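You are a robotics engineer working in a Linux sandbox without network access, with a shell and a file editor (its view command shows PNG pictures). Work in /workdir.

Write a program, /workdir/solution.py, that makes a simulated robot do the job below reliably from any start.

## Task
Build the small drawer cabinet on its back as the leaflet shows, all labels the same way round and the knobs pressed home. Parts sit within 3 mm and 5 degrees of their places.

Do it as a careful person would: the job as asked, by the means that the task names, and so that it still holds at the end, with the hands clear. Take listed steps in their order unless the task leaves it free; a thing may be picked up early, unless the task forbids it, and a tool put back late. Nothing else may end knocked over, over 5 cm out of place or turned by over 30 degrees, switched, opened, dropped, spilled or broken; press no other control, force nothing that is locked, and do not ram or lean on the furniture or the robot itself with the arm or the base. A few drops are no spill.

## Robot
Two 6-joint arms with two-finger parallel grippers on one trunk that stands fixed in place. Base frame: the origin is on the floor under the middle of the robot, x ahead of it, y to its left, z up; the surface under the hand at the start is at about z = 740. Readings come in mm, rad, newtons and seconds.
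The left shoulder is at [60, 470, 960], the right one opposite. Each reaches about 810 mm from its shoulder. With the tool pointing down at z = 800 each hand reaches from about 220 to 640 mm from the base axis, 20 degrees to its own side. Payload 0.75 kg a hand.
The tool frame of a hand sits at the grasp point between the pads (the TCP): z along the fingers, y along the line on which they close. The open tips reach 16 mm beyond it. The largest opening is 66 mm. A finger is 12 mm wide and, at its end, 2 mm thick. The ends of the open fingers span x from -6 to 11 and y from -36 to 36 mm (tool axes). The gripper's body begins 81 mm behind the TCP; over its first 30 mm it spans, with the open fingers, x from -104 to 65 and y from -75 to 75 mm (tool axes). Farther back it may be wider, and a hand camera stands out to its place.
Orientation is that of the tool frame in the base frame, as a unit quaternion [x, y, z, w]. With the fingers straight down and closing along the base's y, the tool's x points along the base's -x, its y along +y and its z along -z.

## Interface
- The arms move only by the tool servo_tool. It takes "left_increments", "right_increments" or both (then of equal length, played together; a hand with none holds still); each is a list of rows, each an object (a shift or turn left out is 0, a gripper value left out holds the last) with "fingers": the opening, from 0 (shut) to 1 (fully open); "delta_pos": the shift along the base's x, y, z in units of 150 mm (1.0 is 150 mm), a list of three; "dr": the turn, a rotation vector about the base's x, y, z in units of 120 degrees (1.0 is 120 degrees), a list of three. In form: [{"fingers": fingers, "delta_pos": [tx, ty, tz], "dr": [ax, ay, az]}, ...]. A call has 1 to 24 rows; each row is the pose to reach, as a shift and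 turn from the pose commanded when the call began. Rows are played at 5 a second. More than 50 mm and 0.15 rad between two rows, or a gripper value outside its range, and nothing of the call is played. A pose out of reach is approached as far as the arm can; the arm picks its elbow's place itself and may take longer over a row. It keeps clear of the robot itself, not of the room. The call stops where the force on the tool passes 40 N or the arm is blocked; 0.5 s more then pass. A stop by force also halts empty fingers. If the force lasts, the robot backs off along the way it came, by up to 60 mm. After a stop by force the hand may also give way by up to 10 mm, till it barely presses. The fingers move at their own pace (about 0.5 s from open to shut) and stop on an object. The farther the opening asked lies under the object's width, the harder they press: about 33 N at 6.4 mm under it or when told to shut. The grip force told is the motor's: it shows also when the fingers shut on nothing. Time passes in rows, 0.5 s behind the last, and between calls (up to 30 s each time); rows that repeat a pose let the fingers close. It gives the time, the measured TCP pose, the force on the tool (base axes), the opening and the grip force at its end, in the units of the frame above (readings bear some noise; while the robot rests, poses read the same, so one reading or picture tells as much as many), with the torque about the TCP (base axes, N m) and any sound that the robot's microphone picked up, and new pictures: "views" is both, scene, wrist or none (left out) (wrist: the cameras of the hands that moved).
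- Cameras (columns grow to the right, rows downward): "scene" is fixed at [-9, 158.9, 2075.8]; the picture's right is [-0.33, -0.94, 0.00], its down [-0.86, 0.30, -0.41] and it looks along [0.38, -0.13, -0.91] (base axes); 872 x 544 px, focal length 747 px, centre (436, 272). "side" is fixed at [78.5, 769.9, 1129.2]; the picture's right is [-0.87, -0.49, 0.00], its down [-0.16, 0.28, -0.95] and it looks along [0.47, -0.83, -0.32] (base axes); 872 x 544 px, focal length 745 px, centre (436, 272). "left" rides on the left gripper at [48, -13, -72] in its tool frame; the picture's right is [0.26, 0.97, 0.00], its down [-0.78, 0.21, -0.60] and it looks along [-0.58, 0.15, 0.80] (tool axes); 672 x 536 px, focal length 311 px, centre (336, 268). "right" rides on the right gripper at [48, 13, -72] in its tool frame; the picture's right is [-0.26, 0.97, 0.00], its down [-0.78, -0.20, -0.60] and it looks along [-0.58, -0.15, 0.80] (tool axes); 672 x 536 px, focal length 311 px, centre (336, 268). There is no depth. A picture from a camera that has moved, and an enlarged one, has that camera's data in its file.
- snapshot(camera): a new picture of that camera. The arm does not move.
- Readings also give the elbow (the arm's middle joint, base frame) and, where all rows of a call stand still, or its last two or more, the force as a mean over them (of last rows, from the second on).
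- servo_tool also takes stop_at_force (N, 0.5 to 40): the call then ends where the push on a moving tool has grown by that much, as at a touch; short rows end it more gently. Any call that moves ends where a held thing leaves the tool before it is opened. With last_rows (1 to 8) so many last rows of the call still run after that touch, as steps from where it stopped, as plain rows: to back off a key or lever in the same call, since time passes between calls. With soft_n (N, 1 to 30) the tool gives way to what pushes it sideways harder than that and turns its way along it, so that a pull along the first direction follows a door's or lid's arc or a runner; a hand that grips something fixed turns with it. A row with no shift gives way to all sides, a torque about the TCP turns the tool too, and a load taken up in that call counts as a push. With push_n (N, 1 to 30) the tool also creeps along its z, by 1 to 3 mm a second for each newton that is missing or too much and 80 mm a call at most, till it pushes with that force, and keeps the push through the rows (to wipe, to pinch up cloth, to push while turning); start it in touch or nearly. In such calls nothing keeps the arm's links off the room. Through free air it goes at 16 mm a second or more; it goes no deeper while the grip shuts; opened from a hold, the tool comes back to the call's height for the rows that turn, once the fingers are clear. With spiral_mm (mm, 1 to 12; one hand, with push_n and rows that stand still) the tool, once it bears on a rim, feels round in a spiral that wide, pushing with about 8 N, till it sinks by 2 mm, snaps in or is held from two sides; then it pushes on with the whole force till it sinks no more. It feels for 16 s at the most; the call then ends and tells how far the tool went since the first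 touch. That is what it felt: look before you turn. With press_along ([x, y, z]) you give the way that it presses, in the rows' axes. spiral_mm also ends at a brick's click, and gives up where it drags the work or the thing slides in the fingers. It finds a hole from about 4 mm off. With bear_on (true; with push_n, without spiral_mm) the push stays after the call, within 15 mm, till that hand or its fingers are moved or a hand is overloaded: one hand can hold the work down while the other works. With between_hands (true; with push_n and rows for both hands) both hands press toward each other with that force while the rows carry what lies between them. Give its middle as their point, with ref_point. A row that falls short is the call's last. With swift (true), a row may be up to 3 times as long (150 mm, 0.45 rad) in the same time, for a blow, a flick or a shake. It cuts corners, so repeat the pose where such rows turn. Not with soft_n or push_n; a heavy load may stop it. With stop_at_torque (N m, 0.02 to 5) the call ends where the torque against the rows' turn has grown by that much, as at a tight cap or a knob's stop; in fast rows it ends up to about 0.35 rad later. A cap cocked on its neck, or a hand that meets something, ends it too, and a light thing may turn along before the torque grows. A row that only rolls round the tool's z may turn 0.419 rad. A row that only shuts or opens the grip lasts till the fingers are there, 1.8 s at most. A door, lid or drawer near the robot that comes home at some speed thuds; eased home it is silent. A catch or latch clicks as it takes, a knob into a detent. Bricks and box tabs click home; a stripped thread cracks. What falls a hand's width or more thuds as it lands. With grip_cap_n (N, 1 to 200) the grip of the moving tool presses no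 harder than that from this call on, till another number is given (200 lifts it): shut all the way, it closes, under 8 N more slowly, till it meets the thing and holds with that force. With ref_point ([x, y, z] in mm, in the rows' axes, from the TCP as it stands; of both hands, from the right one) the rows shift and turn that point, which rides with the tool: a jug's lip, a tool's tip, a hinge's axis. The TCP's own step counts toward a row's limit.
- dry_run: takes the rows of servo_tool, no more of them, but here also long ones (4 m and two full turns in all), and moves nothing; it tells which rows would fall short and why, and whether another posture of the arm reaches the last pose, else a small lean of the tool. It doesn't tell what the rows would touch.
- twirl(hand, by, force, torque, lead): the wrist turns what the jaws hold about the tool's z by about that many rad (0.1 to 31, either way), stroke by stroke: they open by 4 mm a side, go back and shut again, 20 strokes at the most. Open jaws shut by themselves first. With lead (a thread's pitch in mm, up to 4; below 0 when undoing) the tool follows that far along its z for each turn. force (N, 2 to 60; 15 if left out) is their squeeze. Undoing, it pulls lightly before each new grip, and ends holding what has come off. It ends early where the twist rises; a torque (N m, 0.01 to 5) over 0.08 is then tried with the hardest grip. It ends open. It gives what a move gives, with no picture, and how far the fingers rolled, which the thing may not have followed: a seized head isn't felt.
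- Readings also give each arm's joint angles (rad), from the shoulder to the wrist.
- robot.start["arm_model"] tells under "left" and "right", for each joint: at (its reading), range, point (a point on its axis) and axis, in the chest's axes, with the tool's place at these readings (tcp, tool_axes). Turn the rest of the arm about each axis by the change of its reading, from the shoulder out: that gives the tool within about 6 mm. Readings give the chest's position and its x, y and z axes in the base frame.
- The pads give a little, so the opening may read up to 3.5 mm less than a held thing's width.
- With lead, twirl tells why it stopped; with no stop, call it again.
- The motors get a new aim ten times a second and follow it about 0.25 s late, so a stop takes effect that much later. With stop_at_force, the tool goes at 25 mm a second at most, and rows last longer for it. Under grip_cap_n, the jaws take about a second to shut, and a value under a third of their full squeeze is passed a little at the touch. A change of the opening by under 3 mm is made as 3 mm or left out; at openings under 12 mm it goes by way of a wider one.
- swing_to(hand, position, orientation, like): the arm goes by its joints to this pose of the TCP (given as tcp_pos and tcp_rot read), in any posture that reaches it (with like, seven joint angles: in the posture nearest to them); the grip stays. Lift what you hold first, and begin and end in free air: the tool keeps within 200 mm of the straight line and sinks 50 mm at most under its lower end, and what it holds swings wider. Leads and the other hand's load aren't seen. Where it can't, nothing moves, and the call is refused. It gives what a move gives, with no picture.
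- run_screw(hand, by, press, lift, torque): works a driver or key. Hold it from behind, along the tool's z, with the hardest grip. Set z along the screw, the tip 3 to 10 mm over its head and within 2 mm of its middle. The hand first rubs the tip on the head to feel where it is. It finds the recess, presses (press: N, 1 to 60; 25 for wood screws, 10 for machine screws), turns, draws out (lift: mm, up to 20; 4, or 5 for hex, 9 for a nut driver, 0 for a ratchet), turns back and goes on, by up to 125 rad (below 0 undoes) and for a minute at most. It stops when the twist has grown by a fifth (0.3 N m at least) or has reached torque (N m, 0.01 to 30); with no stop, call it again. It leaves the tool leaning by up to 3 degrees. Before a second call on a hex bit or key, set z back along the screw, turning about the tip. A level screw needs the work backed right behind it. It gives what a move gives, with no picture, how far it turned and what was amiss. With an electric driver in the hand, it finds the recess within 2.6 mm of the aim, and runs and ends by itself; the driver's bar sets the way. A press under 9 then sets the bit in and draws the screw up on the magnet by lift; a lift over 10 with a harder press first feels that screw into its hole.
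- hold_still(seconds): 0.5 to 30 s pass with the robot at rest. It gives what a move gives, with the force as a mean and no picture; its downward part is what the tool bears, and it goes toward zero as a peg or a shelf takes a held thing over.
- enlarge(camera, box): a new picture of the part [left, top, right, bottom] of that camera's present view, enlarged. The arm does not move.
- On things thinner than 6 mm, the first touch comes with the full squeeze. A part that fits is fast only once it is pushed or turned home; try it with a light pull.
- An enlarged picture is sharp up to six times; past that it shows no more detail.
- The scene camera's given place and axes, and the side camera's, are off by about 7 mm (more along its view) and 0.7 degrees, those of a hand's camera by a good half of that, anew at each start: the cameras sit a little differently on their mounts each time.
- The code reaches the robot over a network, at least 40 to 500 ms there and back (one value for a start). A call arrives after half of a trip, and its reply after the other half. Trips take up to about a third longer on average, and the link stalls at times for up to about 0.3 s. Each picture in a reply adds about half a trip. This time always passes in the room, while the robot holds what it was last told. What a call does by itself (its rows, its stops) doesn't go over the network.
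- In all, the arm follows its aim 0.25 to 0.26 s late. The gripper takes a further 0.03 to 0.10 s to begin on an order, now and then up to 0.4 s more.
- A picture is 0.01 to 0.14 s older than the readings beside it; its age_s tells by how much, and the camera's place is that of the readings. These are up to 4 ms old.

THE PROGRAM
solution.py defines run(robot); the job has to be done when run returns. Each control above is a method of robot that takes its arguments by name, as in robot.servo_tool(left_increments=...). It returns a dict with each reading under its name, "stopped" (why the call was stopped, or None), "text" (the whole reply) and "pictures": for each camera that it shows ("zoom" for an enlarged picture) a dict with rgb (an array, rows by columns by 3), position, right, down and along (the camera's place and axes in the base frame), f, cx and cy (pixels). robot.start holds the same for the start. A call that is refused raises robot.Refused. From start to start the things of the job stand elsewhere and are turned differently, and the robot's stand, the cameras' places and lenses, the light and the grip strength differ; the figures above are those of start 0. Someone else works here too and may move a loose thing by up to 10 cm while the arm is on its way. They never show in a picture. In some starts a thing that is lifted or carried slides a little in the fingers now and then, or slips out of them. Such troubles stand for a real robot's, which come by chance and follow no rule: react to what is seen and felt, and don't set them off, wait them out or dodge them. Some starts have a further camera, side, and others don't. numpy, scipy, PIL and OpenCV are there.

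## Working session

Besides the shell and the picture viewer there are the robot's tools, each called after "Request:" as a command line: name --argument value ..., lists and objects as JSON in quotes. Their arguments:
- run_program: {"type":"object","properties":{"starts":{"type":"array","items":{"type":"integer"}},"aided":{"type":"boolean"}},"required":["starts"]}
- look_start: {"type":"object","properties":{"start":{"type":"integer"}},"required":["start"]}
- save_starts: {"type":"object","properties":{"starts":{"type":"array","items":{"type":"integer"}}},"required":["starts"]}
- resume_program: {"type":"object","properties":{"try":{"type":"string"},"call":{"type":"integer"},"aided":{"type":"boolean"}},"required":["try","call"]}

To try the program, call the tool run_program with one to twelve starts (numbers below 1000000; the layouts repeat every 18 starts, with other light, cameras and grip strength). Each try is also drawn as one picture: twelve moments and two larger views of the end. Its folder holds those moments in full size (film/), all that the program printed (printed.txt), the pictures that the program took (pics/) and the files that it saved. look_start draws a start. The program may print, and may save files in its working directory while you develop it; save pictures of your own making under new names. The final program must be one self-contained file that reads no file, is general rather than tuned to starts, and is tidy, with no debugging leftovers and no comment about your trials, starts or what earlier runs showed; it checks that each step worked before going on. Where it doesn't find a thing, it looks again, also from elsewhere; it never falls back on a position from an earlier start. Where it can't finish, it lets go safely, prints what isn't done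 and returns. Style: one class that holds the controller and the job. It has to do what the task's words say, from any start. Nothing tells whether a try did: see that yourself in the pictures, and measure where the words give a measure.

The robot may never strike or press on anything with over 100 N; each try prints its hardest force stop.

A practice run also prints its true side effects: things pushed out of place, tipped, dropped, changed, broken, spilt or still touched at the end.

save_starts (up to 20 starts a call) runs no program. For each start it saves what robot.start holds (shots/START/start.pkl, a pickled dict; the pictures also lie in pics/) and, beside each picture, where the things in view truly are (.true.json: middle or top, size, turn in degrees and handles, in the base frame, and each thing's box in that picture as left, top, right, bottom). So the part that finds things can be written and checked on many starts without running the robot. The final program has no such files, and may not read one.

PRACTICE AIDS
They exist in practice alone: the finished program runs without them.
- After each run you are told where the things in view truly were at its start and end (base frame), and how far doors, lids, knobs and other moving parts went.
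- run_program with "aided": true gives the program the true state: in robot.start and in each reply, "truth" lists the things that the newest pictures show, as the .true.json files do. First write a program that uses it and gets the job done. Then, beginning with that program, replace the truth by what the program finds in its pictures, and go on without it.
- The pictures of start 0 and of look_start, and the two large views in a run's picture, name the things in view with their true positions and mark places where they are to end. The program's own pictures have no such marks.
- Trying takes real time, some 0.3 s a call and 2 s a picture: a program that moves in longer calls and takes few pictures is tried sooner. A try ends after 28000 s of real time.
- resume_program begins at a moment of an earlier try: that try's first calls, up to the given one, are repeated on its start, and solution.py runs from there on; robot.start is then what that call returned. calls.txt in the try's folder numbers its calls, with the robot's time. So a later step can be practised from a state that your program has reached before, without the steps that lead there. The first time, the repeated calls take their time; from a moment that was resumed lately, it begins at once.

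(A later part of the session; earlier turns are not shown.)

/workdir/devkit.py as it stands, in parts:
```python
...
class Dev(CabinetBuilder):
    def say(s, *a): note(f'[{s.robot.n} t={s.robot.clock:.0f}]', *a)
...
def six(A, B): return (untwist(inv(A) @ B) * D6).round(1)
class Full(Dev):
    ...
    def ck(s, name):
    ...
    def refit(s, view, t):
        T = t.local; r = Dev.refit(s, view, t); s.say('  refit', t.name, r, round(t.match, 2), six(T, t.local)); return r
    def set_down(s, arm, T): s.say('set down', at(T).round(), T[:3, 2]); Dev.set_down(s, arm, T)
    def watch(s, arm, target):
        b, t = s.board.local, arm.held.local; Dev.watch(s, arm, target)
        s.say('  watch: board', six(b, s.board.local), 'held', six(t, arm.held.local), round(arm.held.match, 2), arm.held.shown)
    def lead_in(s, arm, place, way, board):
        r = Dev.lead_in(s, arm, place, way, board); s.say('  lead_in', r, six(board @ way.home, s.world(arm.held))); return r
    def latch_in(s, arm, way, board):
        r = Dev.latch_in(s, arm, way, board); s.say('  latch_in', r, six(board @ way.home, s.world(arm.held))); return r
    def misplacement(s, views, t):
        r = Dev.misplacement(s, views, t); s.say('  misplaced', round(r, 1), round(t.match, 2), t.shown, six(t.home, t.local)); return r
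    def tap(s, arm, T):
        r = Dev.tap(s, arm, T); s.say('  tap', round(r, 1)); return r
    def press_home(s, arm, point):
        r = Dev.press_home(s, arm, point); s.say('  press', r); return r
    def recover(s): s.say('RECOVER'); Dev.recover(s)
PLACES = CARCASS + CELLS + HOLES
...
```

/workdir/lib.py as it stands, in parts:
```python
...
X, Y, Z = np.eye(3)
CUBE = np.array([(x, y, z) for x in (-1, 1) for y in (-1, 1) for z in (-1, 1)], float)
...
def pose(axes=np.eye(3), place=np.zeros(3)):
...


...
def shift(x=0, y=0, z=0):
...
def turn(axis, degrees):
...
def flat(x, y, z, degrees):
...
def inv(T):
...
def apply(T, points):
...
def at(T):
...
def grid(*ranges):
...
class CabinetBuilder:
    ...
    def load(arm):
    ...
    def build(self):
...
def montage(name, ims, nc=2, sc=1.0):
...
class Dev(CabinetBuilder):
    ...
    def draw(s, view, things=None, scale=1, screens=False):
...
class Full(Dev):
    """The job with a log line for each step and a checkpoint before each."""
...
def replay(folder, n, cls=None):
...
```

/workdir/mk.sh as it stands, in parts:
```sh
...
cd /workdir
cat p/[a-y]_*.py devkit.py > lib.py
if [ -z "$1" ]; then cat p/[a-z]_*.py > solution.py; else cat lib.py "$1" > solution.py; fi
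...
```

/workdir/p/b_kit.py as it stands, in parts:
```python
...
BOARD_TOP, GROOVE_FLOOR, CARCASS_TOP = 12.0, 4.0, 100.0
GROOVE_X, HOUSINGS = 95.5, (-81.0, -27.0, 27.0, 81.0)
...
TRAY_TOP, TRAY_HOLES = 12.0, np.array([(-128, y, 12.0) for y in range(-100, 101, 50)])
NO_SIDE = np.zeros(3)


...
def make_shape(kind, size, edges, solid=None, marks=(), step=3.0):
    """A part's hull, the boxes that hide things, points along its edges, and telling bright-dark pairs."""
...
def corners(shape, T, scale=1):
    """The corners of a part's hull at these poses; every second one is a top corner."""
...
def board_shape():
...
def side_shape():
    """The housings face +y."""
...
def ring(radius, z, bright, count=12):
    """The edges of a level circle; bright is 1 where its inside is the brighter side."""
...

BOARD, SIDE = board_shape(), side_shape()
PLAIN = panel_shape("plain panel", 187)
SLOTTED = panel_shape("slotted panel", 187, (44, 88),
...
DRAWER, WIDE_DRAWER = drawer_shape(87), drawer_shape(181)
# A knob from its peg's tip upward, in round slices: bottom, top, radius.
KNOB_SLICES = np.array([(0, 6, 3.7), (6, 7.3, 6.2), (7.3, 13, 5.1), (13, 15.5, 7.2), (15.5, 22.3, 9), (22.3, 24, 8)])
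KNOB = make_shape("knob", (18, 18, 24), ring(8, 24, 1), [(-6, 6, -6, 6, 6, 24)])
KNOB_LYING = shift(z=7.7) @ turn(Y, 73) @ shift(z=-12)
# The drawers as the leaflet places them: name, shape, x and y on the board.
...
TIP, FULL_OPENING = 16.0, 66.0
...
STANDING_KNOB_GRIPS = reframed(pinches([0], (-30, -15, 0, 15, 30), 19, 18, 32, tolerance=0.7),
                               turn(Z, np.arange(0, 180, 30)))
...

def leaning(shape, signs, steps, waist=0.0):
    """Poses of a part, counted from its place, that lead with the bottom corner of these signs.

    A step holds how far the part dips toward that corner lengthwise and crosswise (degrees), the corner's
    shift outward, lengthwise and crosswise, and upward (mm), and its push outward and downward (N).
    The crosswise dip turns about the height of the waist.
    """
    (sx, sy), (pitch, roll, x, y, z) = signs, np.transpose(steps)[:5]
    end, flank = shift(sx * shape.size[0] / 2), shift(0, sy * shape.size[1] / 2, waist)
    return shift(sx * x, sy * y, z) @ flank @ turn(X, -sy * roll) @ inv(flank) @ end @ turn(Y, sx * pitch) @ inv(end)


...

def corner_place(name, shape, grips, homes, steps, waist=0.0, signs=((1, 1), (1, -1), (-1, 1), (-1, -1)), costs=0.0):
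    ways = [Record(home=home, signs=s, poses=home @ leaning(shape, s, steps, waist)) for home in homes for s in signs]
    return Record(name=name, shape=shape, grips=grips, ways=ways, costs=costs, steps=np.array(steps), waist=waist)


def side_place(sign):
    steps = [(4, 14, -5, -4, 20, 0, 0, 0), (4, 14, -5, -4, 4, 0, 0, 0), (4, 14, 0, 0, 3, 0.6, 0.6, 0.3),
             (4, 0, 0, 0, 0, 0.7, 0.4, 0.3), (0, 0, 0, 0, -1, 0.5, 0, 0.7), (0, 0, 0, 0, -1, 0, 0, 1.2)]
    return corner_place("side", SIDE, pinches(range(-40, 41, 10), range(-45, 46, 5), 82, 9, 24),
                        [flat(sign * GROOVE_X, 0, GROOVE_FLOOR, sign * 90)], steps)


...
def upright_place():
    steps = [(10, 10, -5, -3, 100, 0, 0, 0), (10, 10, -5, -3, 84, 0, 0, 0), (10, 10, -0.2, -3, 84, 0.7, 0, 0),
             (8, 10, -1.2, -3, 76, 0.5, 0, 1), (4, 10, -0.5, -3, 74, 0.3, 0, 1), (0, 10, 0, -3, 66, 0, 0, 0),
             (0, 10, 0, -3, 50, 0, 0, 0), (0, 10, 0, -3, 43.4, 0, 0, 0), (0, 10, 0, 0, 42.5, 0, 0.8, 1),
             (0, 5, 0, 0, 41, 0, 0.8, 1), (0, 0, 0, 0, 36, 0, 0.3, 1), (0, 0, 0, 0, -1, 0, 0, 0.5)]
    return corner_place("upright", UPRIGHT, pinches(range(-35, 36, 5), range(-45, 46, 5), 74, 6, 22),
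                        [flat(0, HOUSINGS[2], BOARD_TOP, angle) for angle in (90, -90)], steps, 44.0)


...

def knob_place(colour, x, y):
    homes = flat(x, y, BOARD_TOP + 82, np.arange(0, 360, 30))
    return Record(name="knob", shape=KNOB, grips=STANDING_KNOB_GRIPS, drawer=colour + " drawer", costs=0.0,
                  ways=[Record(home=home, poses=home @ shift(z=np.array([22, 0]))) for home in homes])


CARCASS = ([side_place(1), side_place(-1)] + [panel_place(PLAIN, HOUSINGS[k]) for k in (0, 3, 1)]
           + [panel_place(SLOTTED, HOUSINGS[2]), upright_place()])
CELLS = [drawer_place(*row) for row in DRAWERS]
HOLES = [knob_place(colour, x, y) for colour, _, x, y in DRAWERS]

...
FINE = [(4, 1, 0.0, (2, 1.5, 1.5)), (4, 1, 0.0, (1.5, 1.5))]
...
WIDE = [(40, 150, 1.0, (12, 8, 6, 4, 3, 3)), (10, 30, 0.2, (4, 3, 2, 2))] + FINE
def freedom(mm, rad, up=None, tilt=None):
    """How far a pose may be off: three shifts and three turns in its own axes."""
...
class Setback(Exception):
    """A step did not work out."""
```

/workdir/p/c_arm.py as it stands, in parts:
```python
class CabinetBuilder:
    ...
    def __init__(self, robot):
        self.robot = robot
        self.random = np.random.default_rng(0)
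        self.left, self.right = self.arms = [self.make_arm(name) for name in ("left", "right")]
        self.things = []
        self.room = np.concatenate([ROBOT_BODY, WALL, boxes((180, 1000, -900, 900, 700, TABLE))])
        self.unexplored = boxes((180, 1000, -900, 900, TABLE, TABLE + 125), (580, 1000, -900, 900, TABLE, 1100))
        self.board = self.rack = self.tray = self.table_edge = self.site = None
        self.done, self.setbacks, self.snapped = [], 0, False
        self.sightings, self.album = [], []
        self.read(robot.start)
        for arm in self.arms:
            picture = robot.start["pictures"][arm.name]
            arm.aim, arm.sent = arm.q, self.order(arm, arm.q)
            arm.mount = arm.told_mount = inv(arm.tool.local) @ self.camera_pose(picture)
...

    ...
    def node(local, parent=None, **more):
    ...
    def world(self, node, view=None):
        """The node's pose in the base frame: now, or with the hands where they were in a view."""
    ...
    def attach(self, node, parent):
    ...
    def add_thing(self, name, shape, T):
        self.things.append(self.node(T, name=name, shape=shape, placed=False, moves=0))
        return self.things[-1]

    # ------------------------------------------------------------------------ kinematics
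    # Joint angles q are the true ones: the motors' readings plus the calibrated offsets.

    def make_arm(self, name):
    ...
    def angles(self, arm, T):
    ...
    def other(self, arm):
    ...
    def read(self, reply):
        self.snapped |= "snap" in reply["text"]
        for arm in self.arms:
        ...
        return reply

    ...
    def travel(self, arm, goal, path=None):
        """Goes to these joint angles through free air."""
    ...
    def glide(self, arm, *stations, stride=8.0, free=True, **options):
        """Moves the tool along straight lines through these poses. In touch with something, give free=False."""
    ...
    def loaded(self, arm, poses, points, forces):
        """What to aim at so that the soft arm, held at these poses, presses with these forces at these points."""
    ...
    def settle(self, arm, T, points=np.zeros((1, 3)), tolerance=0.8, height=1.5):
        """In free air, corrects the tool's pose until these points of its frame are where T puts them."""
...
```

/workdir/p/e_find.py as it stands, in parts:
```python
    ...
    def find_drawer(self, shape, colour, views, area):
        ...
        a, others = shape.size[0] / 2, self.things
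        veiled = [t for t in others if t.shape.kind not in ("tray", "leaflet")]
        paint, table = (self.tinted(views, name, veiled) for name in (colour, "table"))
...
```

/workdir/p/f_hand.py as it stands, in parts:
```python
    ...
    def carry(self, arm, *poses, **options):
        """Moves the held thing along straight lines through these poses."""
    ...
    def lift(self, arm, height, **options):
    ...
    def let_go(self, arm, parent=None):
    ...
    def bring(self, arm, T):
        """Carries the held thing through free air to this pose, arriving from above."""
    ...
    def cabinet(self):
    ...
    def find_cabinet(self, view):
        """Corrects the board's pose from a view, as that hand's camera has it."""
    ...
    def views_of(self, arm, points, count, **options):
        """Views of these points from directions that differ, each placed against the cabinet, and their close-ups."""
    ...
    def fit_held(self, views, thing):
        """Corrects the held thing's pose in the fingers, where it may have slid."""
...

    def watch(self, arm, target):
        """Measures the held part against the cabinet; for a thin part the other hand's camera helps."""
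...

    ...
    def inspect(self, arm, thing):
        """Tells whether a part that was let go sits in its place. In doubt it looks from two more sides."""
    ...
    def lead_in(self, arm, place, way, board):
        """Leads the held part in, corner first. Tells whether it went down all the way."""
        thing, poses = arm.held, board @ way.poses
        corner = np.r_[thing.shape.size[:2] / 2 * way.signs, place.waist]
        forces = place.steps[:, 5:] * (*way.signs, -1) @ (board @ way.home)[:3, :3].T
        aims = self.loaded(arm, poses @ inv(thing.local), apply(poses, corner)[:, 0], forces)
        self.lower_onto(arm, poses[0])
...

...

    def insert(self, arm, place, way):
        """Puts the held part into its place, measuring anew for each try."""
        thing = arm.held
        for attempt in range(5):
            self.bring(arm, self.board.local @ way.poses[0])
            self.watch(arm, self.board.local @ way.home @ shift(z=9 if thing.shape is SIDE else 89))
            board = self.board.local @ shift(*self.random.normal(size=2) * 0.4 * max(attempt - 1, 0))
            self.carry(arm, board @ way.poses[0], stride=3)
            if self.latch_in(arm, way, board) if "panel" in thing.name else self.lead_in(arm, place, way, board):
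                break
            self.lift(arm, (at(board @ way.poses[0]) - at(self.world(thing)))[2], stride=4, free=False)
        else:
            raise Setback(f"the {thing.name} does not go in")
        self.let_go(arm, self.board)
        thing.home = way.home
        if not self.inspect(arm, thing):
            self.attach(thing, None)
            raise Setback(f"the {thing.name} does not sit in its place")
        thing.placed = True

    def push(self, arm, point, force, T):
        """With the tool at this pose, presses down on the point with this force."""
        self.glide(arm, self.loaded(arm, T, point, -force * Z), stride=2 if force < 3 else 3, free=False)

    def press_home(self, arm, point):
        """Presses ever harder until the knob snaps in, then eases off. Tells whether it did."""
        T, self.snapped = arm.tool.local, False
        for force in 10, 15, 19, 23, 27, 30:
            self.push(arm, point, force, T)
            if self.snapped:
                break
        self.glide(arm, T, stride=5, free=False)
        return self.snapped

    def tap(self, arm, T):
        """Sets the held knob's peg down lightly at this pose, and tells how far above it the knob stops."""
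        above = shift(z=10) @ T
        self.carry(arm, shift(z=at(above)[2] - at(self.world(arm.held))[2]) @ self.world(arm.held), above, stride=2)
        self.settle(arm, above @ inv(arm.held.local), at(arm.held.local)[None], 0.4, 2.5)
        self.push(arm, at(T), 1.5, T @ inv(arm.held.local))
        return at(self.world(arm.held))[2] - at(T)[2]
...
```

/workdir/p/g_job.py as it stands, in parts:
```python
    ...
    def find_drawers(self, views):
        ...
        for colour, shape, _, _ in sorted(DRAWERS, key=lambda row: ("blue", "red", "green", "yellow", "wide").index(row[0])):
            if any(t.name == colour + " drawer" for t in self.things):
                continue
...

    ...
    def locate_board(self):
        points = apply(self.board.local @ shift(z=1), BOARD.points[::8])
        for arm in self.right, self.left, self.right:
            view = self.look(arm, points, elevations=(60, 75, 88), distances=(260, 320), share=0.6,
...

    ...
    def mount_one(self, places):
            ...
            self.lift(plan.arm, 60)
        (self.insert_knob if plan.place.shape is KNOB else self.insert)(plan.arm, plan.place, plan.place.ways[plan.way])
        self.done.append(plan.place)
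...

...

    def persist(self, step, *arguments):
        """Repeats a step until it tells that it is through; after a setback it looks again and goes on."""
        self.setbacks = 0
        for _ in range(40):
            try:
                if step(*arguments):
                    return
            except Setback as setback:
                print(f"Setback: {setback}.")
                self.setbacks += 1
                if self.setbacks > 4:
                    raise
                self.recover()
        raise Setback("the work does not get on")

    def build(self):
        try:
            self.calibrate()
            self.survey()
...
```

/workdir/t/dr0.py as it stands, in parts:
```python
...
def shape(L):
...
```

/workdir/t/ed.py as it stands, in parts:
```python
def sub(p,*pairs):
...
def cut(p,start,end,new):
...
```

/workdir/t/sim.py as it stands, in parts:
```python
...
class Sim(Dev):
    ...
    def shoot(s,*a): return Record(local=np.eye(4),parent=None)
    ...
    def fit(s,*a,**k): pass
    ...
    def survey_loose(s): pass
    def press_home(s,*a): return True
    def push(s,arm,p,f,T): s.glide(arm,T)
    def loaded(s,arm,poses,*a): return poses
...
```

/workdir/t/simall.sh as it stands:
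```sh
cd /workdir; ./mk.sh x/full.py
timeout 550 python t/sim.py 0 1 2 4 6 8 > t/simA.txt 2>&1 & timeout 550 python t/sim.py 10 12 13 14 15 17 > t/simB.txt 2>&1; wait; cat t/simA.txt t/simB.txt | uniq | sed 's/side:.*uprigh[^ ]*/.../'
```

```bash
cd /workdir && python - <<'E'
import sys; sys.path.insert(0,'t')
from ed import *
sub('p/b_kit.py',
'''# A knob from its peg's tip upward, in round slices: bottom, top, radius.
KNOB_SLICES = np.array([(0, 6, 3.7), (6, 7.3, 6.2), (7.3, 13, 5.1), (13, 15.5, 7.2), (15.5, 22.3, 9), (22.3, 24, 8)])
KNOB = make_shape("knob", (18, 18, 24), ring(8, 24, 1), [(-6, 6, -6, 6, 6, 24)])
''','''KNOB = knob_shape()
''',
'''BOARD, SIDE = board_shape(), side_shape()
''','''def knob_shape():
    """It stands on the tip of its peg."""
    rims = [(3.5, 0.2), (6.5, 6.1), (9, 15), (9, 22.3)]
    solid = [(-r * a, r * a, -r * b, r * b, low, high) for low, high, r in KNOB_SLICES[[0, 2, 4]]
             for a, b in ((0.92, 0.38), (0.7, 0.7), (0.38, 0.92))]
    return make_shape("knob", (18, 18, 24), [edge for r, z in rims for edge in ring(r, z, 0, int(2 * r) + 14)], solid)


BOARD, SIDE = board_shape(), side_shape()
''',
'''NO_SIDE = np.zeros(3)
''','''# A knob from its peg's tip upward, in round slices: bottom, top, radius.
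KNOB_SLICES = np.array([(0, 6, 3.6), (6, 7.3, 6.4), (7.3, 13, 5.1), (13, 15, 7.2), (15, 22.3, 9), (22.3, 24, 8)])
NO_SIDE = np.zeros(3)
''',
'def leaning(shape, signs, steps, waist=0.0):','def leaning(corner, steps):',
'''that lead with the bottom corner of these signs.
''','''that lead with one bottom corner.
''',
'''    The crosswise dip turns about the height of the waist.
''','''    The crosswise dip turns about the height given with the corner.
''',
'''    (sx, sy), (pitch, roll, x, y, z) = signs, np.transpose(steps)[:5]
    end, flank = shift(sx * shape.size[0] / 2), shift(0, sy * shape.size[1] / 2, waist)
''','''    (sx, sy), (pitch, roll, x, y, z) = np.sign(corner[:2]), np.transpose(steps)[:5]
    end, flank = shift(corner[0]), shift(0, *corner[1:])
''',
'[flat(0, HOUSINGS[2], BOARD_TOP, angle) for angle in (90, -90)], steps, 44.0)','[flat(0, HOUSINGS[2], BOARD_TOP, angle) for angle in (90, -90)], steps, (50.5, 3, 44))',
)
cut('p/b_kit.py','def corner_place(','def side_place','''def corner_place(name, shape, grips, homes, steps, corner=None, signs=((1, 1), (1, -1), (-1, 1), (-1, -1)), costs=0.0):
    leads = np.c_[signs, np.ones(len(signs))] * (corner or shape.size * (0.5, 0.5, 0))
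    ways = [Record(home=home, corner=lead, poses=home @ leaning(lead, steps)) for home in homes for lead in leads]
    return Record(name=name, shape=shape, grips=grips, ways=ways, costs=costs, steps=np.array(steps))


''')
cut('p/b_kit.py','def knob_place(','CARCASS = ','''def knob_place(colour, x, y):
    steps = [(18, 18, -2.1, -2.1, 20, 0, 0, 0), (18, 18, -2.1, -2.1, 3.5, 0, 0, 1.5), (18, 18, 0, 0, 3, 0.8, 0.8, 1.3),
             (7, 7, 0, 0, 3, 0.6, 0.6, 1.2), (0, 0, 0, 0, 2, 0.2, 0.2, 1.2), (0, 0, 0, 0, -1, 0, 0, 1.5)]
    homes = flat(x, y, BOARD_TOP + 82, np.arange(0, 360, 30))
    place = corner_place("knob", KNOB, STANDING_KNOB_GRIPS, homes, steps, (2.5, 2.5, 0))
    place.drawer = colour + " drawer"
    return place


''')
sub('p/c_arm.py','self.snapped |= "snap" in reply["text"]','self.snapped |= "snap" in (reply.get("heard") or "")')
sub('p/e_find.py','''veiled = [t for t in others if t.shape.kind not in ("tray", "leaflet")]''','''veiled = [t for t in others if t.shape.kind in ("drawer", "rack")]''')
sub('p/f_hand.py',
'''        thing, poses = arm.held, board @ way.poses
        corner = np.r_[thing.shape.size[:2] / 2 * way.signs, place.waist]
        forces = place.steps[:, 5:] * (*way.signs, -1) @ (board @ way.home)[:3, :3].T
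''','''        thing, poses, corner = arm.held, board @ way.poses, way.corner
        forces = place.steps[:, 5:] * (*np.sign(corner[:2]), -1) @ (board @ way.home)[:3, :3].T
''')
cut('p/f_hand.py','    def watch(self','    def misplacement','''    def watch(self, arm, place, way):
        """Measures the held part against the cabinet, and tells the frame that its way counts from."""
        thing, view = arm.held, self.shoot(arm)
        self.find_cabinet(view)
        if thing.shape is KNOB:
            return self.watch_knob(arm, self.named(place.drawer), way.home)
        if thing.shape.kind == "drawer":
            self.fit_held([view], thing)
        else:
            self.watch_panel(arm, view, self.board.local @ way.home @ shift(z=9 if thing.shape is SIDE else 89))
        return self.board.local

    def watch_panel(self, arm, view, target):
        """A hand's own camera sees a thin part edge on, so the other hand's camera helps."""
        thing = arm.held
        rim = np.array([(x, y, 0) for x in np.linspace(-1, 1, 7) for y in (-1, 1)]) * (thing.shape.size / 2 + 1.5)
        points = np.concatenate([apply(self.world(thing), np.concatenate([rim, rim + Z * 40])), apply(target, rim)])
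        views, close_ups = self.views_of(self.other(arm), points, 2, elevations=(20, 30, 40, 50),
                                         distances=(200, 240, 290), share=0.4)
        self.fit_held(views or [view], thing)
        self.fit(views + close_ups, [thing] + self.cabinet(),
                 [(thing, freedom(2, 0.008))] + [(v, freedom(1, 0.003)) for v in views], FINE)

    def watch_knob(self, arm, drawer, home):
        """A touch on the drawer's front tells the knob's height in the fingers, a close-up tells the rest."""
        knob = arm.held
        close_up = self.shoot(arm, np.vstack([apply(self.world(drawer), CUBE * (28, 28, 0) + 88 * Z),
                                              corners(KNOB, self.world(knob))]))
        self.fit([close_up], [drawer], [(drawer, freedom(1.5, 0.005, 0.5, 0.002))], FINE)
        board = self.world(drawer) @ inv(drawer.home)
        aside = board @ shift(x=13) @ home
        self.carry(arm, shift(z=16) @ aside, stride=3)
        self.push(arm, at(aside), 1.5, shift(z=-1) @ aside @ inv(knob.local))
        knob.local = knob.local @ shift(z=6 - (at(self.world(knob)) - at(aside))[2])
        self.carry(arm, shift(z=16) @ aside, stride=3)
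        self.fit([close_up], [knob], [(knob, freedom(2, 0.02, 0.2))], WIDE)
        return board

''')
cut('p/f_hand.py','    def insert(self',None,'''    def insert(self, arm, place, way):
        """Puts the held part into its place, measuring anew for each try."""
        thing, self.snapped = arm.held, False
        for attempt in range(6):
            self.bring(arm, self.board.local @ way.poses[0])
            measured = self.watch(arm, place, way)
            board = measured @ shift(*self.random.normal(size=2) * (0.7 if thing.shape is KNOB else 0.4) * max(attempt - 1, 0))
            self.carry(arm, board @ way.poses[0], stride=3)
            if self.latch_in(arm, way, board) if "panel" in thing.name else self.lead_in(arm, place, way, board):
                break
            self.lift(arm, (at(board @ way.poses[0]) - at(self.world(thing)))[2], stride=4, free=False)
        else:
            raise Setback(f"the {thing.name} does not go in")
        self.let_go(arm, self.board)
        thing.local = thing.home = inv(self.board.local) @ measured @ way.home
        if thing.shape is KNOB:
            self.press_home(arm, apply(self.world(thing), 24 * Z)[0])
        if not self.inspect(arm, thing):
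            self.attach(thing, None)
            raise Setback(f"the {thing.name} does not sit in its place")

    def push(self, arm, point, force, T):
        """With the tool at this pose, presses down on the point with this force."""
        self.glide(arm, self.loaded(arm, T, point, -force * Z), stride=2 if force < 3 else 3, free=False)

    def poise(self, arm, point):
        """Brings the shut fingertips over the point, posed so that pressing bends the wrist least. Tells that pose."""
        way, lean, roll = grid(range(0, 360, 30), (0, 5, 10, 15, 22, 30, 40), range(0, 360, 20))
        tools = flat(*point, way) @ turn(Y, lean) @ turn(Z, roll) @ turn(X, 180) @ shift(-2.5, 0, -TIP)
        qs = self.angles(arm, shift(z=np.array([[3], [25]])) @ tools)
        bend = abs(self.angles(arm, self.loaded(arm, tools, point, -5 * Z)) - self.angles(arm, tools)).sum(1)
        ease = self.ease(arm, qs).min(0)
        costs = np.where(ease > 0, lean / 50 + 5 * bend + 0.05 * abs(qs[0] - arm.q).sum(1) - 2 * np.minimum(ease, 0.3), np.inf)
        T, arm.fingers = tools[costs.argmin()], 0
        self.travel(arm, qs[1, costs.argmin()])
        self.glide(arm, shift(z=9) @ T, stride=3)
        self.settle(arm, shift(z=9) @ T, TIP * Z[None], height=2.5)
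        return T

    def press_home(self, arm, point):
        """Presses ever harder on a knob's head until it snaps in, or gives way where no knob is."""
        T = self.poise(arm, point)
        try:
            for force in 2, 8, 13, 18, 22, 26, 30, 34:
                self.push(arm, point, force, T)
                if self.snapped or (at(T) - at(arm.tool.local))[2] > 8:
                    break
        except Setback:
            pass
        self.glide(arm, shift(z=12) @ arm.tool.local, stride=5, free=False)
        self.lift(arm, 30)
''')
sub('p/c_arm.py','self.node(T, name=name, shape=shape, placed=False, moves=0)','self.node(T, name=name, shape=shape, moves=0)',
'''        return self.things[-1]
''','''        return self.things[-1]

    def named(self, name):
        return next((t for t in self.things if t.name == name), None)
''')
sub('p/g_job.py','if any(t.name == colour + " drawer" for t in self.things):','if self.named(colour + " drawer"):',
'(self.insert_knob if plan.place.shape is KNOB else self.insert)(plan.arm','self.insert(plan.arm',
'''        points = apply(self.board.local @ shift(z=1), BOARD.points[::8])
        for arm in self.right, self.left, self.right:''','''        points = apply(self.board.local @ shift(z=1 if len(self.cabinet()) == 1 else 90), BOARD.points[::8])
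        for arm in self.right, self.left, self.right:''')
cut('p/g_job.py','    def persist(','    def build','''    def persist(self, step, *arguments):
        """Repeats a step until it tells that it is through; after a setback it looks again and goes on."""
        setbacks, troubled = 0, False
        for _ in range(40):
            try:
                if troubled:
                    self.recover()
                troubled = False
                if step(*arguments):
                    return
            except Setback as setback:
                print(f"Setback: {setback}.")
                setbacks, troubled = setbacks + 1, True
                if setbacks > 5:
                    raise
        raise Setback("the work does not get on")

''')
sub('p/c_arm.py','self.done, self.setbacks, self.snapped = [], 0, False','self.done, self.snapped = [], False')
sub('devkit.py',"s.say('  refit', t.name,","s.say('  refit', t.shape.kind,",
'''    def watch(s, arm, target):
        b, t = s.board.local, arm.held.local; Dev.watch(s, arm, target)
        s.say('  watch: board', six(b, s.board.local), 'held', six(t, arm.held.local), round(arm.held.match, 2), arm.held.shown)
''','''    def watch(s, arm, *a):
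        b, t = s.board.local, arm.held.local; r = Dev.watch(s, arm, *a)
        s.say('  watch: board', six(b, s.board.local), 'held', six(t, arm.held.local), round(arm.held.match, 2), arm.held.shown); return r
''',
'''    def tap(s, arm, T):
        r = Dev.tap(s, arm, T); s.say('  tap', round(r, 1)); return r
''','',
"s.say('  press', r); return r","s.say('  press', s.snapped); return r",
"def recover(s): s.say('RECOVER'); Dev.recover(s)","def recover(s): s.ck('RECOVER'); Dev.recover(s)")
sub('t/sim.py',"    def press_home(s,*a): return True\n","")
E
grep -n "placed" p/*.py; ./mk.sh x/full.py runs/040_start14/ck_0564.pkl
```

```text
p/f_hand.py:140:        """Views of these points from directions that differ, each placed against the cabinet, and their close-ups."""
resume at call 564
```

Request:
resume_program --try "040_start14" --call 564 --aided true

```text
start 14: the program ran to its end; ended at 3089 s after 650 calls; force stops 1, the hardest at 45 N; side effects: chest knob yellow is still touched; picture: runs/043_start14/film.png
truly, at the start (base frame, mm): grooved back board middle [521.0, -64.0, 746.0], turned 84.0 degrees; housed side panel middle [499.0, 298.0, 796.0], turned -1.0 degrees; housed side panel middle [497.0, 154.0, 796.0], turned -1.0 degrees; slotted panel middle [498.0, 190.0, 792.0], turned -1.0 degrees; short upright middle [499.0, 262.0, 792.0], turned -1.0 degrees; plain panel middle [500.0, 334.0, 792.0], turned -1.0 degrees; plain panel middle [498.0, 226.0, 792.0], turned -1.0 degrees; plain panel middle [497.0, 118.0, 792.0], turned -1.0 degrees; red drawer box middle [691.0, -333.0, 763.0], turned 134.0 degrees; yellow drawer box middle [427.0, -266.0, 796.0], turned -178.0 degrees; green drawer box middle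 [430.0, -351.0, 796.0], turned 2.0 degrees; blue drawer box middle [560.0, -273.0, 796.0], turned 108.0 degrees; wide drawer box middle [473.0, -437.0, 796.0], turned 15.0 degrees; wooden knob middle [334.0, -254.0, 758.0], turned 92.0 degrees; wooden knob middle [336.0, -304.0, 758.0], turned 92.0 degrees; wooden knob middle [338.0, -354.0, 758.0], turned 92.0 degrees
truly, at the end (base frame, mm): grooved back board middle [336.0, -11.0, 746.0], turned 68.0 degrees; housed side panel middle [372.0, 78.0, 792.0], turned 158.0 degrees; housed side panel middle [301.0, -100.0, 792.0], turned -22.0 degrees; slotted panel middle [361.0, -21.0, 796.0], turned -112.0 degrees; short upright middle [361.0, -22.0, 796.0], turned -21.0 degrees; plain panel middle [261.0, 19.0, 796.0], turned 68.0 degrees; plain panel middle [311.0, -1.0, 796.0], turned 68.0 degrees; plain panel middle [411.0, -41.0, 796.0], turned -112.0 degrees; red drawer box middle [404.0, 13.0, 796.0], turned -112.0 degrees; yellow drawer box middle [369.0, -75.0, 796.0], turned -112.0 degrees; green drawer box middle [355.0, 33.0, 796.0], turned -112.0 degrees; blue drawer box middle [318.0, -55.0, 796.0], turned -112.0 degrees; wide drawer box middle [286.0, 10.0, 796.0], turned -112.0 degrees; wooden knob middle [281.0, 8.0, 847.0], turned 103.0 degrees; wooden knob middle [305.0, -400.0, 1005.0], turned 97.0 degrees; wooden knob middle [338.0, -355.0, 758.0], turned 92.0 degrees
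Setback: the knob does not go in.
Setback: the knob does not go in.
Setback: the knob does not go in.
Setback: the knob does not go in.
Setback: the knob does not go in.
Setback: the knob does not go in.
Stopped: the knob does not go in.
done 13 of 17; calls 1214 cpu 20
```

```bash
cd /workdir; head -40 runs/043_start14/log.txt | cut -c1-200
```

```text
[564 t=1383] CK 12 done
[564 t=1383] take knob right merit 2.1 lean 0 [ 329. -253.  746.] for [  0. -54.  94.]
[566 t=1390]   refit knob True 0.81 [0.2 0.5 0.  0.  0.  0. ]
[571 t=1398]   taken: open 16.4 moved [-0.1  0.7 -0.2  0.1  0.1  0. ]
[580 t=1420]   watch: board [ 0.8 -1.1 -0.1  0.2  0.  -0.4] held [-1.3 -0.7  1.8  0.3 -0.  -0. ] 0.56 41
[588 t=1443]   lead_in False [-8.8 -3.2  5.2  0.3  0.4  1.1]
[597 t=1465]   watch: board [-0.6 -0.1 -0.1 -0.   0.1 -0.1] held [ 0.1  0.1  1.1 -0.4 -0.2  0. ] 0.62 39
[605 t=1487]   lead_in False [-8.5 -1.8  5.5  0.3  0.6  0.9]
[614 t=1508]   watch: board [-0.4 -0.3 -0.  -0.   0.1  0. ] held [ 0.3  0.2  0.8 -0.1  0.5  0. ] 0.57 42
[622 t=1530]   lead_in False [-7.1 -3.2  5.4  0.3  0.3  0.6]
[631 t=1552]   watch: board [-0.2  0.  -0.  -0.   0.1 -0.1] held [-0.4 -0.1  0.5 -0.2  0.3  0. ] 0.5 40
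[639 t=1574]   lead_in False [-8.8 -3.9  6.   0.1  0.5  1. ]
[648 t=1596]   watch: board [-0.5  1.2 -0.2  0.1 -0.1  0.7] held [-0.4 -1.2  0.6 -1.3  0.6  0. ] 0.38 42
[658 t=1621]   lead_in False [-8.3 -3.6  6.3  0.1  0.3  1.1]
[667 t=1643]   watch: board [-0.3 -0.5  0.2 -0.1  0.1 -0.2] held [ 0.4 -0.9  0.5 -0.3  0.1 -0. ] 0.35 43
[676 t=1668]   lead_in False [-8.3 -1.9  5.9  0.6  0.6  0.8]
[677 t=1671] CK RECOVER
[687 t=1696]   watch: board [-0.3  0.1  0.  -0.   0.1  0. ] held [-1.  -0.8  0.9 -0.7  0.3  0. ] 0.29 45
[696 t=1720]   lead_in False [-6.1 -1.1  3.8  0.3  0.6  0.8]
[705 t=1742]   watch: board [-0.6  0.  -0.2 -0.   0.  -0.1] held [-2.8 -0.9  3.6 -0.1  0.3 -0. ] 0.37 43
[714 t=1766]   lead_in True [-6.6 -2.3  1.5  0.1  0.2  0.6]
[727] STOPPED stopped in row 3 (right hand): the force on the tool passed its limit at 45 N (the readings are from after the stop); the commanded pose is now the measured one
[729 t=1790]   press False
[731 t=1792]   misplaced 1.7 0.56 52 [ 0.   0.8 -1.5 -0.  -0.   0. ]
[731 t=1792] CK 13 done
[731 t=1792] take knob right merit 1.9 lean 15 [ 331. -302.  746.] for [-47.   0.  94.]
[734 t=1798]   refit knob True 0.85 [-0.2 -0.4  0.   0.   0.   0. ]
[740 t=1807]   taken: open 16.4 moved [-0.4 -0.3 -0.2  0.1  0.2 -0. ]
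[749 t=1832]   watch: board [-1.9  0.1 -0.2 -0.1 -0.1 -0.2] held [-0.4 -0.2  0.8 -0.3  0.1  0. ] 0.64 25
[757 t=1854]   lead_in False [-0.6  0.1  5.4 -0.   0.5 -0.1]
[765 t=1874]   watch: board [ 0.2 -0.1 -0.2 -0.1 -0.   0. ] held [-0.1  0.  -0.1 -0.1 -0.  -0. ] 0.64 25
[772 t=1896]   lead_in False [-1.  -0.3  5.5  0.3  0.4 -0.2]
[780 t=1916]   watch: board [ 0.4  0.2  0.4 -0.  -0.1 -0. ] held [-0.3 -0.1  0.8  0.2  0.5  0. ] 0.58 26
[788 t=1939]   lead_in False [-0.6 -0.1  5.7 -0.2  0.5  0.1]
[796 t=1959]   watch: board [-0.3  0.2  0.   0.  -0.1 -0. ] held [-0.1 -0.   0.3 -0.   0.5  0. ] 0.58 26
[803 t=1980]   lead_in False [-1.4  0.2  5.5  0.3  0.6  0. ]
[811 t=2000]   watch: board [-0.3  0.2 -0.6  0.1  0.  -0.1] held [ 0.3  0.2 -0.1  0.6 -0.3  0. ] 0.58 26
[818 t=2022]   lead_in False [-1.2 -0.8  5.3 -0.4  0.5  0.3]
[826 t=2042]   watch: board [-0.3  0.4  0.   0.1  0.  -0.1] held [-0.1 -0.2  0.6 -0.6  0.7 -0. ] 0.56 27
[834 t=2065]   lead_in False [-1.2 -0.4  5.5 -0.4  0.7  0.1]
```

```bash
cd /workdir && python t/lg.py 043_start14 574 598 | cut -c1-170;  python t/lg.py 043_start14 744 758 | cut -c1-170; grep -c "lead_in False" runs/043_start14/log.txt
```

```text
574 servo 1407 r [270.4  10.4 883.7] F[-0.  0.  3.] o16.4 lag[-4. -3. -8. -1.  5.  2.] wooden kn[279.   5. 867.]/
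575 snaps 0 
576 enlar 0 
577 servo 1411  wooden kn[277.  -2. 864.]/
578 servo 1414 r [276.   -5.1 879.6] F[-3. -5.  0.] o16.4 lag[ -4.  -5. -17.   5.   6.  -6.] wooden kn[275.  -9. 863.]/
579 servo 1417 r [277.   -4.8 868.4] F[-0.  1. 15.] o16.4 lag[ -3.   4.   4.   6. -10.  -5.] wooden kn[276.  -8. 852.]/
580 servo 1420 r [276.4  -4.7 878.6] F[ 1.  1. -5.] o16.4 lag[ -2. -37. -13.   3.   2.  -4.]
581 servo 1425 r [270.1   8.8 882.2] F[-0. -2.  2.] o16.4 lag[  3.  -6.  -4. -10.   5.   4.] wooden kn[278.   3. 866.]/
582 servo 1426 r [271.5   9.2 878.2] F[1. 1. 3.] o16.4 lag[ 4. -9.  5. -7. -9.  2.] wooden kn[280.   4. 862.]/
583 servo 1428 r [271.    8.9 876.8] F[ 3. 11. -2.] o16.4 lag[  4. -37.  -1.  -5.  -3.   1.]
584 servo 1431 r [269.    9.3 868.3] F[-0.  3.  8.] o16.4 lag[ 2.  1. -2.  7. -1. -0.] wooden kn[277.   4. 852.]/
585 servo 1433 r [265.9   9.2 867. ] F[ 3. -1.  2.] o16.4 lag[ 19. -16.   2.  12.  -4.   6.] wooden kn[275.   4. 852.]/
586 servo 1439 r [265.2  11.7 868.3] F[ -5. -11.   6.] o16.4 lag[-8. -3. -6.  2. -7. -3.] wooden kn[269.   8. 852.]/
587 servo 1442 r [271.6  11.2 867.8] F[ -6. -11.   7.] o16.4 lag[-16.   0.  -8.  -4.  -5.   4.] wooden kn[272.   8. 852.]/
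588 servo 1443 r [273.9  11.5 867.4] F[-3. -2. 11.] o16.4 lag[-17.   4.   7. -11. -10.   3.]
589 servo 1446 r [274.8  11.  882.7] F[ 0.  0. -5.] o16.4 lag[  4. -40. -12.   4.   1.  -3.] wooden kn[274.   8. 867.]/
590 servo 1449 r [269.9  10.  897.2] F[ 3. 11. -1.] o16.4 lag[  2. -35.  -2.  -6.  -1.   6.]
591 servo 1452 r [270.4   9.6 881.9] F[0. 2. 3.] o16.4 lag[-2. -4. -6. -4.  3.  5.]
592 snaps 0 
593 enlar 0 
594 servo 1456  wooden kn[278.  -1. 866.]/
595 servo 1459 r [277.2  -4.7 877.9] F[ -5. -10.  -0.] o16.4 lag[ -4.  -4. -18.   4.   7.  -4.] wooden kn[277.  -8. 863.]/
596 servo 1462 r [278.1  -4.7 867.3] F[-2. -5. 14.] o16.4 lag[ -2.   6.   3.   0. -12.  -3.]
597 servo 1465 r [277.8  -5.4 876.2] F[ 0. -0. -4.] o16.4 lag[ -2. -36. -18.   4.   5.  -2.] wooden kn[277.  -9. 861.]/
598 servo 1470 r [272.   10.3 882.5] F[0. 0. 2.] o16.4 lag[ 4. -7. -1. -5.  3.  4.]
744 servo 1820 r [347.   13.5 878.1] F[1. 1. 3.] o16.4 lag[ 3. -6. -2. -3. -4.  8.] wooden kn[349.  28. 867.]/
745 snaps 0 
746 enlar 0 
747 servo 1825 r [345.1  11.5 877.6] F[-6. -9. -1.] o16.4 lag[  3.  -4. -23.  -2.   9.   6.] wooden kn[346.  17. 861.]/
748 servo 1828 r [346.8  13.8 868.2] F[ 0. -1. 13.] o16.4 lag[ 4.  5.  1. -4. -0.  1.] wooden kn[347.  19. 852.]/
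749 servo 1832 r [344.8  13.  878.2] F[ 4.  5. -3.] o16.4 lag[  2. -39. -11.   3.  -3.   2.]
750 servo 1836 r [348.4  14.1 878.1] F[ 6.  7. -2.] o16.4 lag[ -2. -35.   5.  10.  -8.  -6.]
751 servo 1838 r [348.5  12.6 871.6] F[1. 0. 4.] o16.4 lag[-1. -7.  1. 10. -4. -5.] wooden kn[350.  27. 860.]/
752 servo 1840 r [347.6  12.7 870.6] F[-0. -0.  3.] o16.4 lag[ 2. -7. -4. -0.  3.  5.]
753 servo 1842 r [347.3  11.9 863.3] F[-1. -5.  9.] o16.4 lag[ 4.  5. -5. -8. -1.  3.] wooden kn[349.  26. 852.]/
754 servo 1845 r [347.4  10.9 863.6] F[4. 8. 0.] o16.4 lag[ -9. -24.   7.   1.  -3.  -9.]
755 servo 1850 r [348.7  18.5 867.2] F[-4. -6.  4.] o16.4 lag[ -2.   3. -14. -10.  11.   1.] wooden kn[349.  28. 852.]/
756 servo 1853 r [349.1  24.2 868. ] F[ -7. -11.   6.] o16.4 lag[  2.   4. -16.  -6.   8.  -0.] wooden kn[350.  30. 852.]/
757 servo 1854 r [349.2  24.7 867.9] F[-1. -2. 11.] o16.4 lag[ 3.  7. -1.  1. -3. -3.]
758 servo 1857 r [348.6  24.2 884.3] F[ 3.  3. -4.] o16.4 lag[  3. -39. -11.   2.  -3.   1.]
37
```

```bash
cd /workdir && python - <<'E'
import pickle
for run,ns in (('043_start14',(579,583,584,585,586,587,748,752,753,754,755,756,757)),('042_start14',range(579,585)),('042_start14',range(613,619))):
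  for e in pickle.load(open(f'runs/{run}/log.pkl','rb')):
    if e['n'] in ns:
        T=e['r']['truth']; k=max((t for t in T if 'knob' in t['name']),key=lambda t:t['foot_top_z'][1]-1000*(t['centre'][1]<-100))
        ks=[t for t in T if 'knob' in t['name'] and t['centre'][1]>-100]
        print(e['n'],[(t['centre'],t.get('tilt'),t['foot_top_z']) for t in ks],[(t['name'][:4],t['centre']) for t in T if t['name'][:4] in ('wide','gree')])
E
```

```text
579 [([276.0, -8.0, 852.0], 1, [840.0, 865.0])] [('gree', [349.0, 30.0, 796.0]), ('wide', [282.0, 5.0, 796.0])]
583 [([279.0, 3.0, 861.0], 24, [844.0, 877.0])] [('gree', [349.0, 30.0, 796.0]), ('wide', [282.0, 5.0, 796.0])]
584 [([277.0, 4.0, 852.0], 24, [836.0, 868.0])] [('gree', [349.0, 30.0, 796.0]), ('wide', [282.0, 5.0, 796.0])]
585 [([275.0, 4.0, 852.0], 32, [835.0, 869.0])] [('gree', [349.0, 30.0, 796.0]), ('wide', [281.0, 5.0, 796.0])]
586 [([269.0, 8.0, 852.0], 18, [837.0, 868.0])] [('gree', [349.0, 30.0, 796.0]), ('wide', [282.0, 6.0, 796.0])]
587 [([272.0, 8.0, 852.0], 6, [839.0, 866.0])] [('gree', [349.0, 30.0, 796.0]), ('wide', [282.0, 6.0, 796.0])]
748 [([277.0, 8.0, 847.0], 79, [832.0, 862.0]), ([347.0, 19.0, 852.0], 1, [840.0, 865.0])] [('gree', [350.0, 32.0, 796.0]), ('wide', [283.0, 8.0, 796.0])]
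752 [([277.0, 8.0, 847.0], 79, [832.0, 862.0]), ([349.0, 27.0, 860.0], 24, [843.0, 876.0])] [('gree', [350.0, 32.0, 796.0]), ('wide', [283.0, 8.0, 796.0])]
753 [([277.0, 8.0, 847.0], 79, [832.0, 862.0]), ([349.0, 26.0, 852.0], 24, [836.0, 869.0])] [('gree', [350.0, 33.0, 796.0]), ('wide', [283.0, 8.0, 796.0])]
754 [([277.0, 8.0, 847.0], 79, [832.0, 862.0]), ([349.0, 25.0, 852.0], 24, [836.0, 869.0])] [('gree', [350.0, 32.0, 796.0]), ('wide', [283.0, 8.0, 796.0])]
755 [([277.0, 8.0, 847.0], 79, [832.0, 862.0]), ([349.0, 28.0, 852.0], 11, [838.0, 867.0])] [('gree', [351.0, 31.0, 796.0]), ('wide', [283.0, 8.0, 796.0])]
756 [([277.0, 8.0, 847.0], 79, [832.0, 862.0]), ([350.0, 30.0, 852.0], 1, [840.0, 864.0])] [('gree', [351.0, 31.0, 796.0]), ('wide', [283.0, 8.0, 796.0])]
757 [([277.0, 8.0, 847.0], 79, [832.0, 862.0]), ([350.0, 30.0, 852.0], 0, [840.0, 864.0])] [('gree', [351.0, 31.0, 796.0]), ('wide', [283.0, 8.0, 796.0])]
579 [([277.0, 5.0, 860.0], 24, [843.0, 876.0])] [('gree', [349.0, 30.0, 796.0]), ('wide', [282.0, 5.0, 796.0])]
580 [([276.0, 5.0, 852.0], 24, [835.0, 868.0])] [('gree', [349.0, 30.0, 796.0]), ('wide', [282.0, 5.0, 796.0])]
581 [([275.0, 5.0, 852.0], 28, [835.0, 868.0])] [('gree', [349.0, 30.0, 796.0]), ('wide', [281.0, 5.0, 796.0])]
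582 [([277.0, 5.0, 852.0], 17, [837.0, 868.0])] [('gree', [349.0, 30.0, 796.0]), ('wide', [281.0, 5.0, 796.0])]
583 [([280.0, 5.0, 849.0], 6, [836.0, 863.0])] [('gree', [349.0, 30.0, 796.0]), ('wide', [281.0, 4.0, 796.0])]
584 [([281.0, 4.0, 848.0], 5, [834.0, 861.0])] [('gree', [349.0, 30.0, 796.0]), ('wide', [281.0, 4.0, 796.0])]
613 [([278.0, 6.0, 860.0], 27, [843.0, 877.0])] [('gree', [349.0, 30.0, 796.0]), ('wide', [282.0, 5.0, 796.0])]
614 [([277.0, 6.0, 852.0], 27, [836.0, 869.0])] [('gree', [349.0, 30.0, 796.0]), ('wide', [282.0, 5.0, 796.0])]
615 [([277.0, 6.0, 849.0], 27, [832.0, 866.0])] [('gree', [349.0, 30.0, 796.0]), ('wide', [282.0, 5.0, 796.0])]
616 [([278.0, 5.0, 850.0], 14, [835.0, 865.0])] [('gree', [349.0, 30.0, 796.0]), ('wide', [281.0, 5.0, 796.0])]
617 [([280.0, 6.0, 850.0], 6, [836.0, 863.0])] [('gree', [349.0, 30.0, 796.0]), ('wide', [281.0, 5.0, 796.0])]
618 [([282.0, 6.0, 848.0], 3, [835.0, 861.0])] [('gree', [349.0, 30.0, 796.0]), ('wide', [282.0, 6.0, 796.0])]
```

```bash
cd /workdir && cat > t/k5.py <<'E'
import sys; sys.path.insert(0,'/workdir')
from lib import *
ims=[]
class D(Full):
    def say(s,*a): pass
    def shoot(s,arm,points=None):
        v=Full.shoot(s,arm,points); s.last=(getattr(s,'last',(None,None))[1],v); return v
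    def watch_knob(s,arm,drawer,home):
        r=Full.watch_knob(s,arm,drawer,home); v,z=s.last
        if len(ims)<4 or s.robot.n>740 and len(ims)<8:
            a=s.draw(z,[drawer,arm.held]); T=drawer.local; m=drawer.match
            s.fit([v,z],[drawer],[(drawer,freedom(1.5,0.005,1.5,0.003))],WIDE); print(s.robot.n,round(m,2),round(drawer.match,2),six(T,drawer.local),six(drawer.home,drawer.local))
            ims.extend([a,s.draw(z,[drawer,arm.held])]); drawer.local=T
        return r
d=replay('runs/043_start14',564,D)
st=d.random.bit_generator.state
try: d.build()
except (EOFError,AssertionError) as e: print(repr(e))
montage('v/k5.png',ims[:2]+ims[4:6],2)
E
python t/k5.py | head
```

```text
580 0.68 0.97 [-1.2  0.4 -0.9 -0.1  0.2  0.1] [ 0.4  0.4  0.8 -0.1 -0.4  0.4]
597 0.71 0.96 [-1.   0.2 -0.8 -0.2 -0.1 -0.1] [ 0.1  0.   1.  -0.2 -0.6  0.3]
Setback: something is in the right hand's way.
AssertionError((624, 'servo_tool', 'snapshot'))
```

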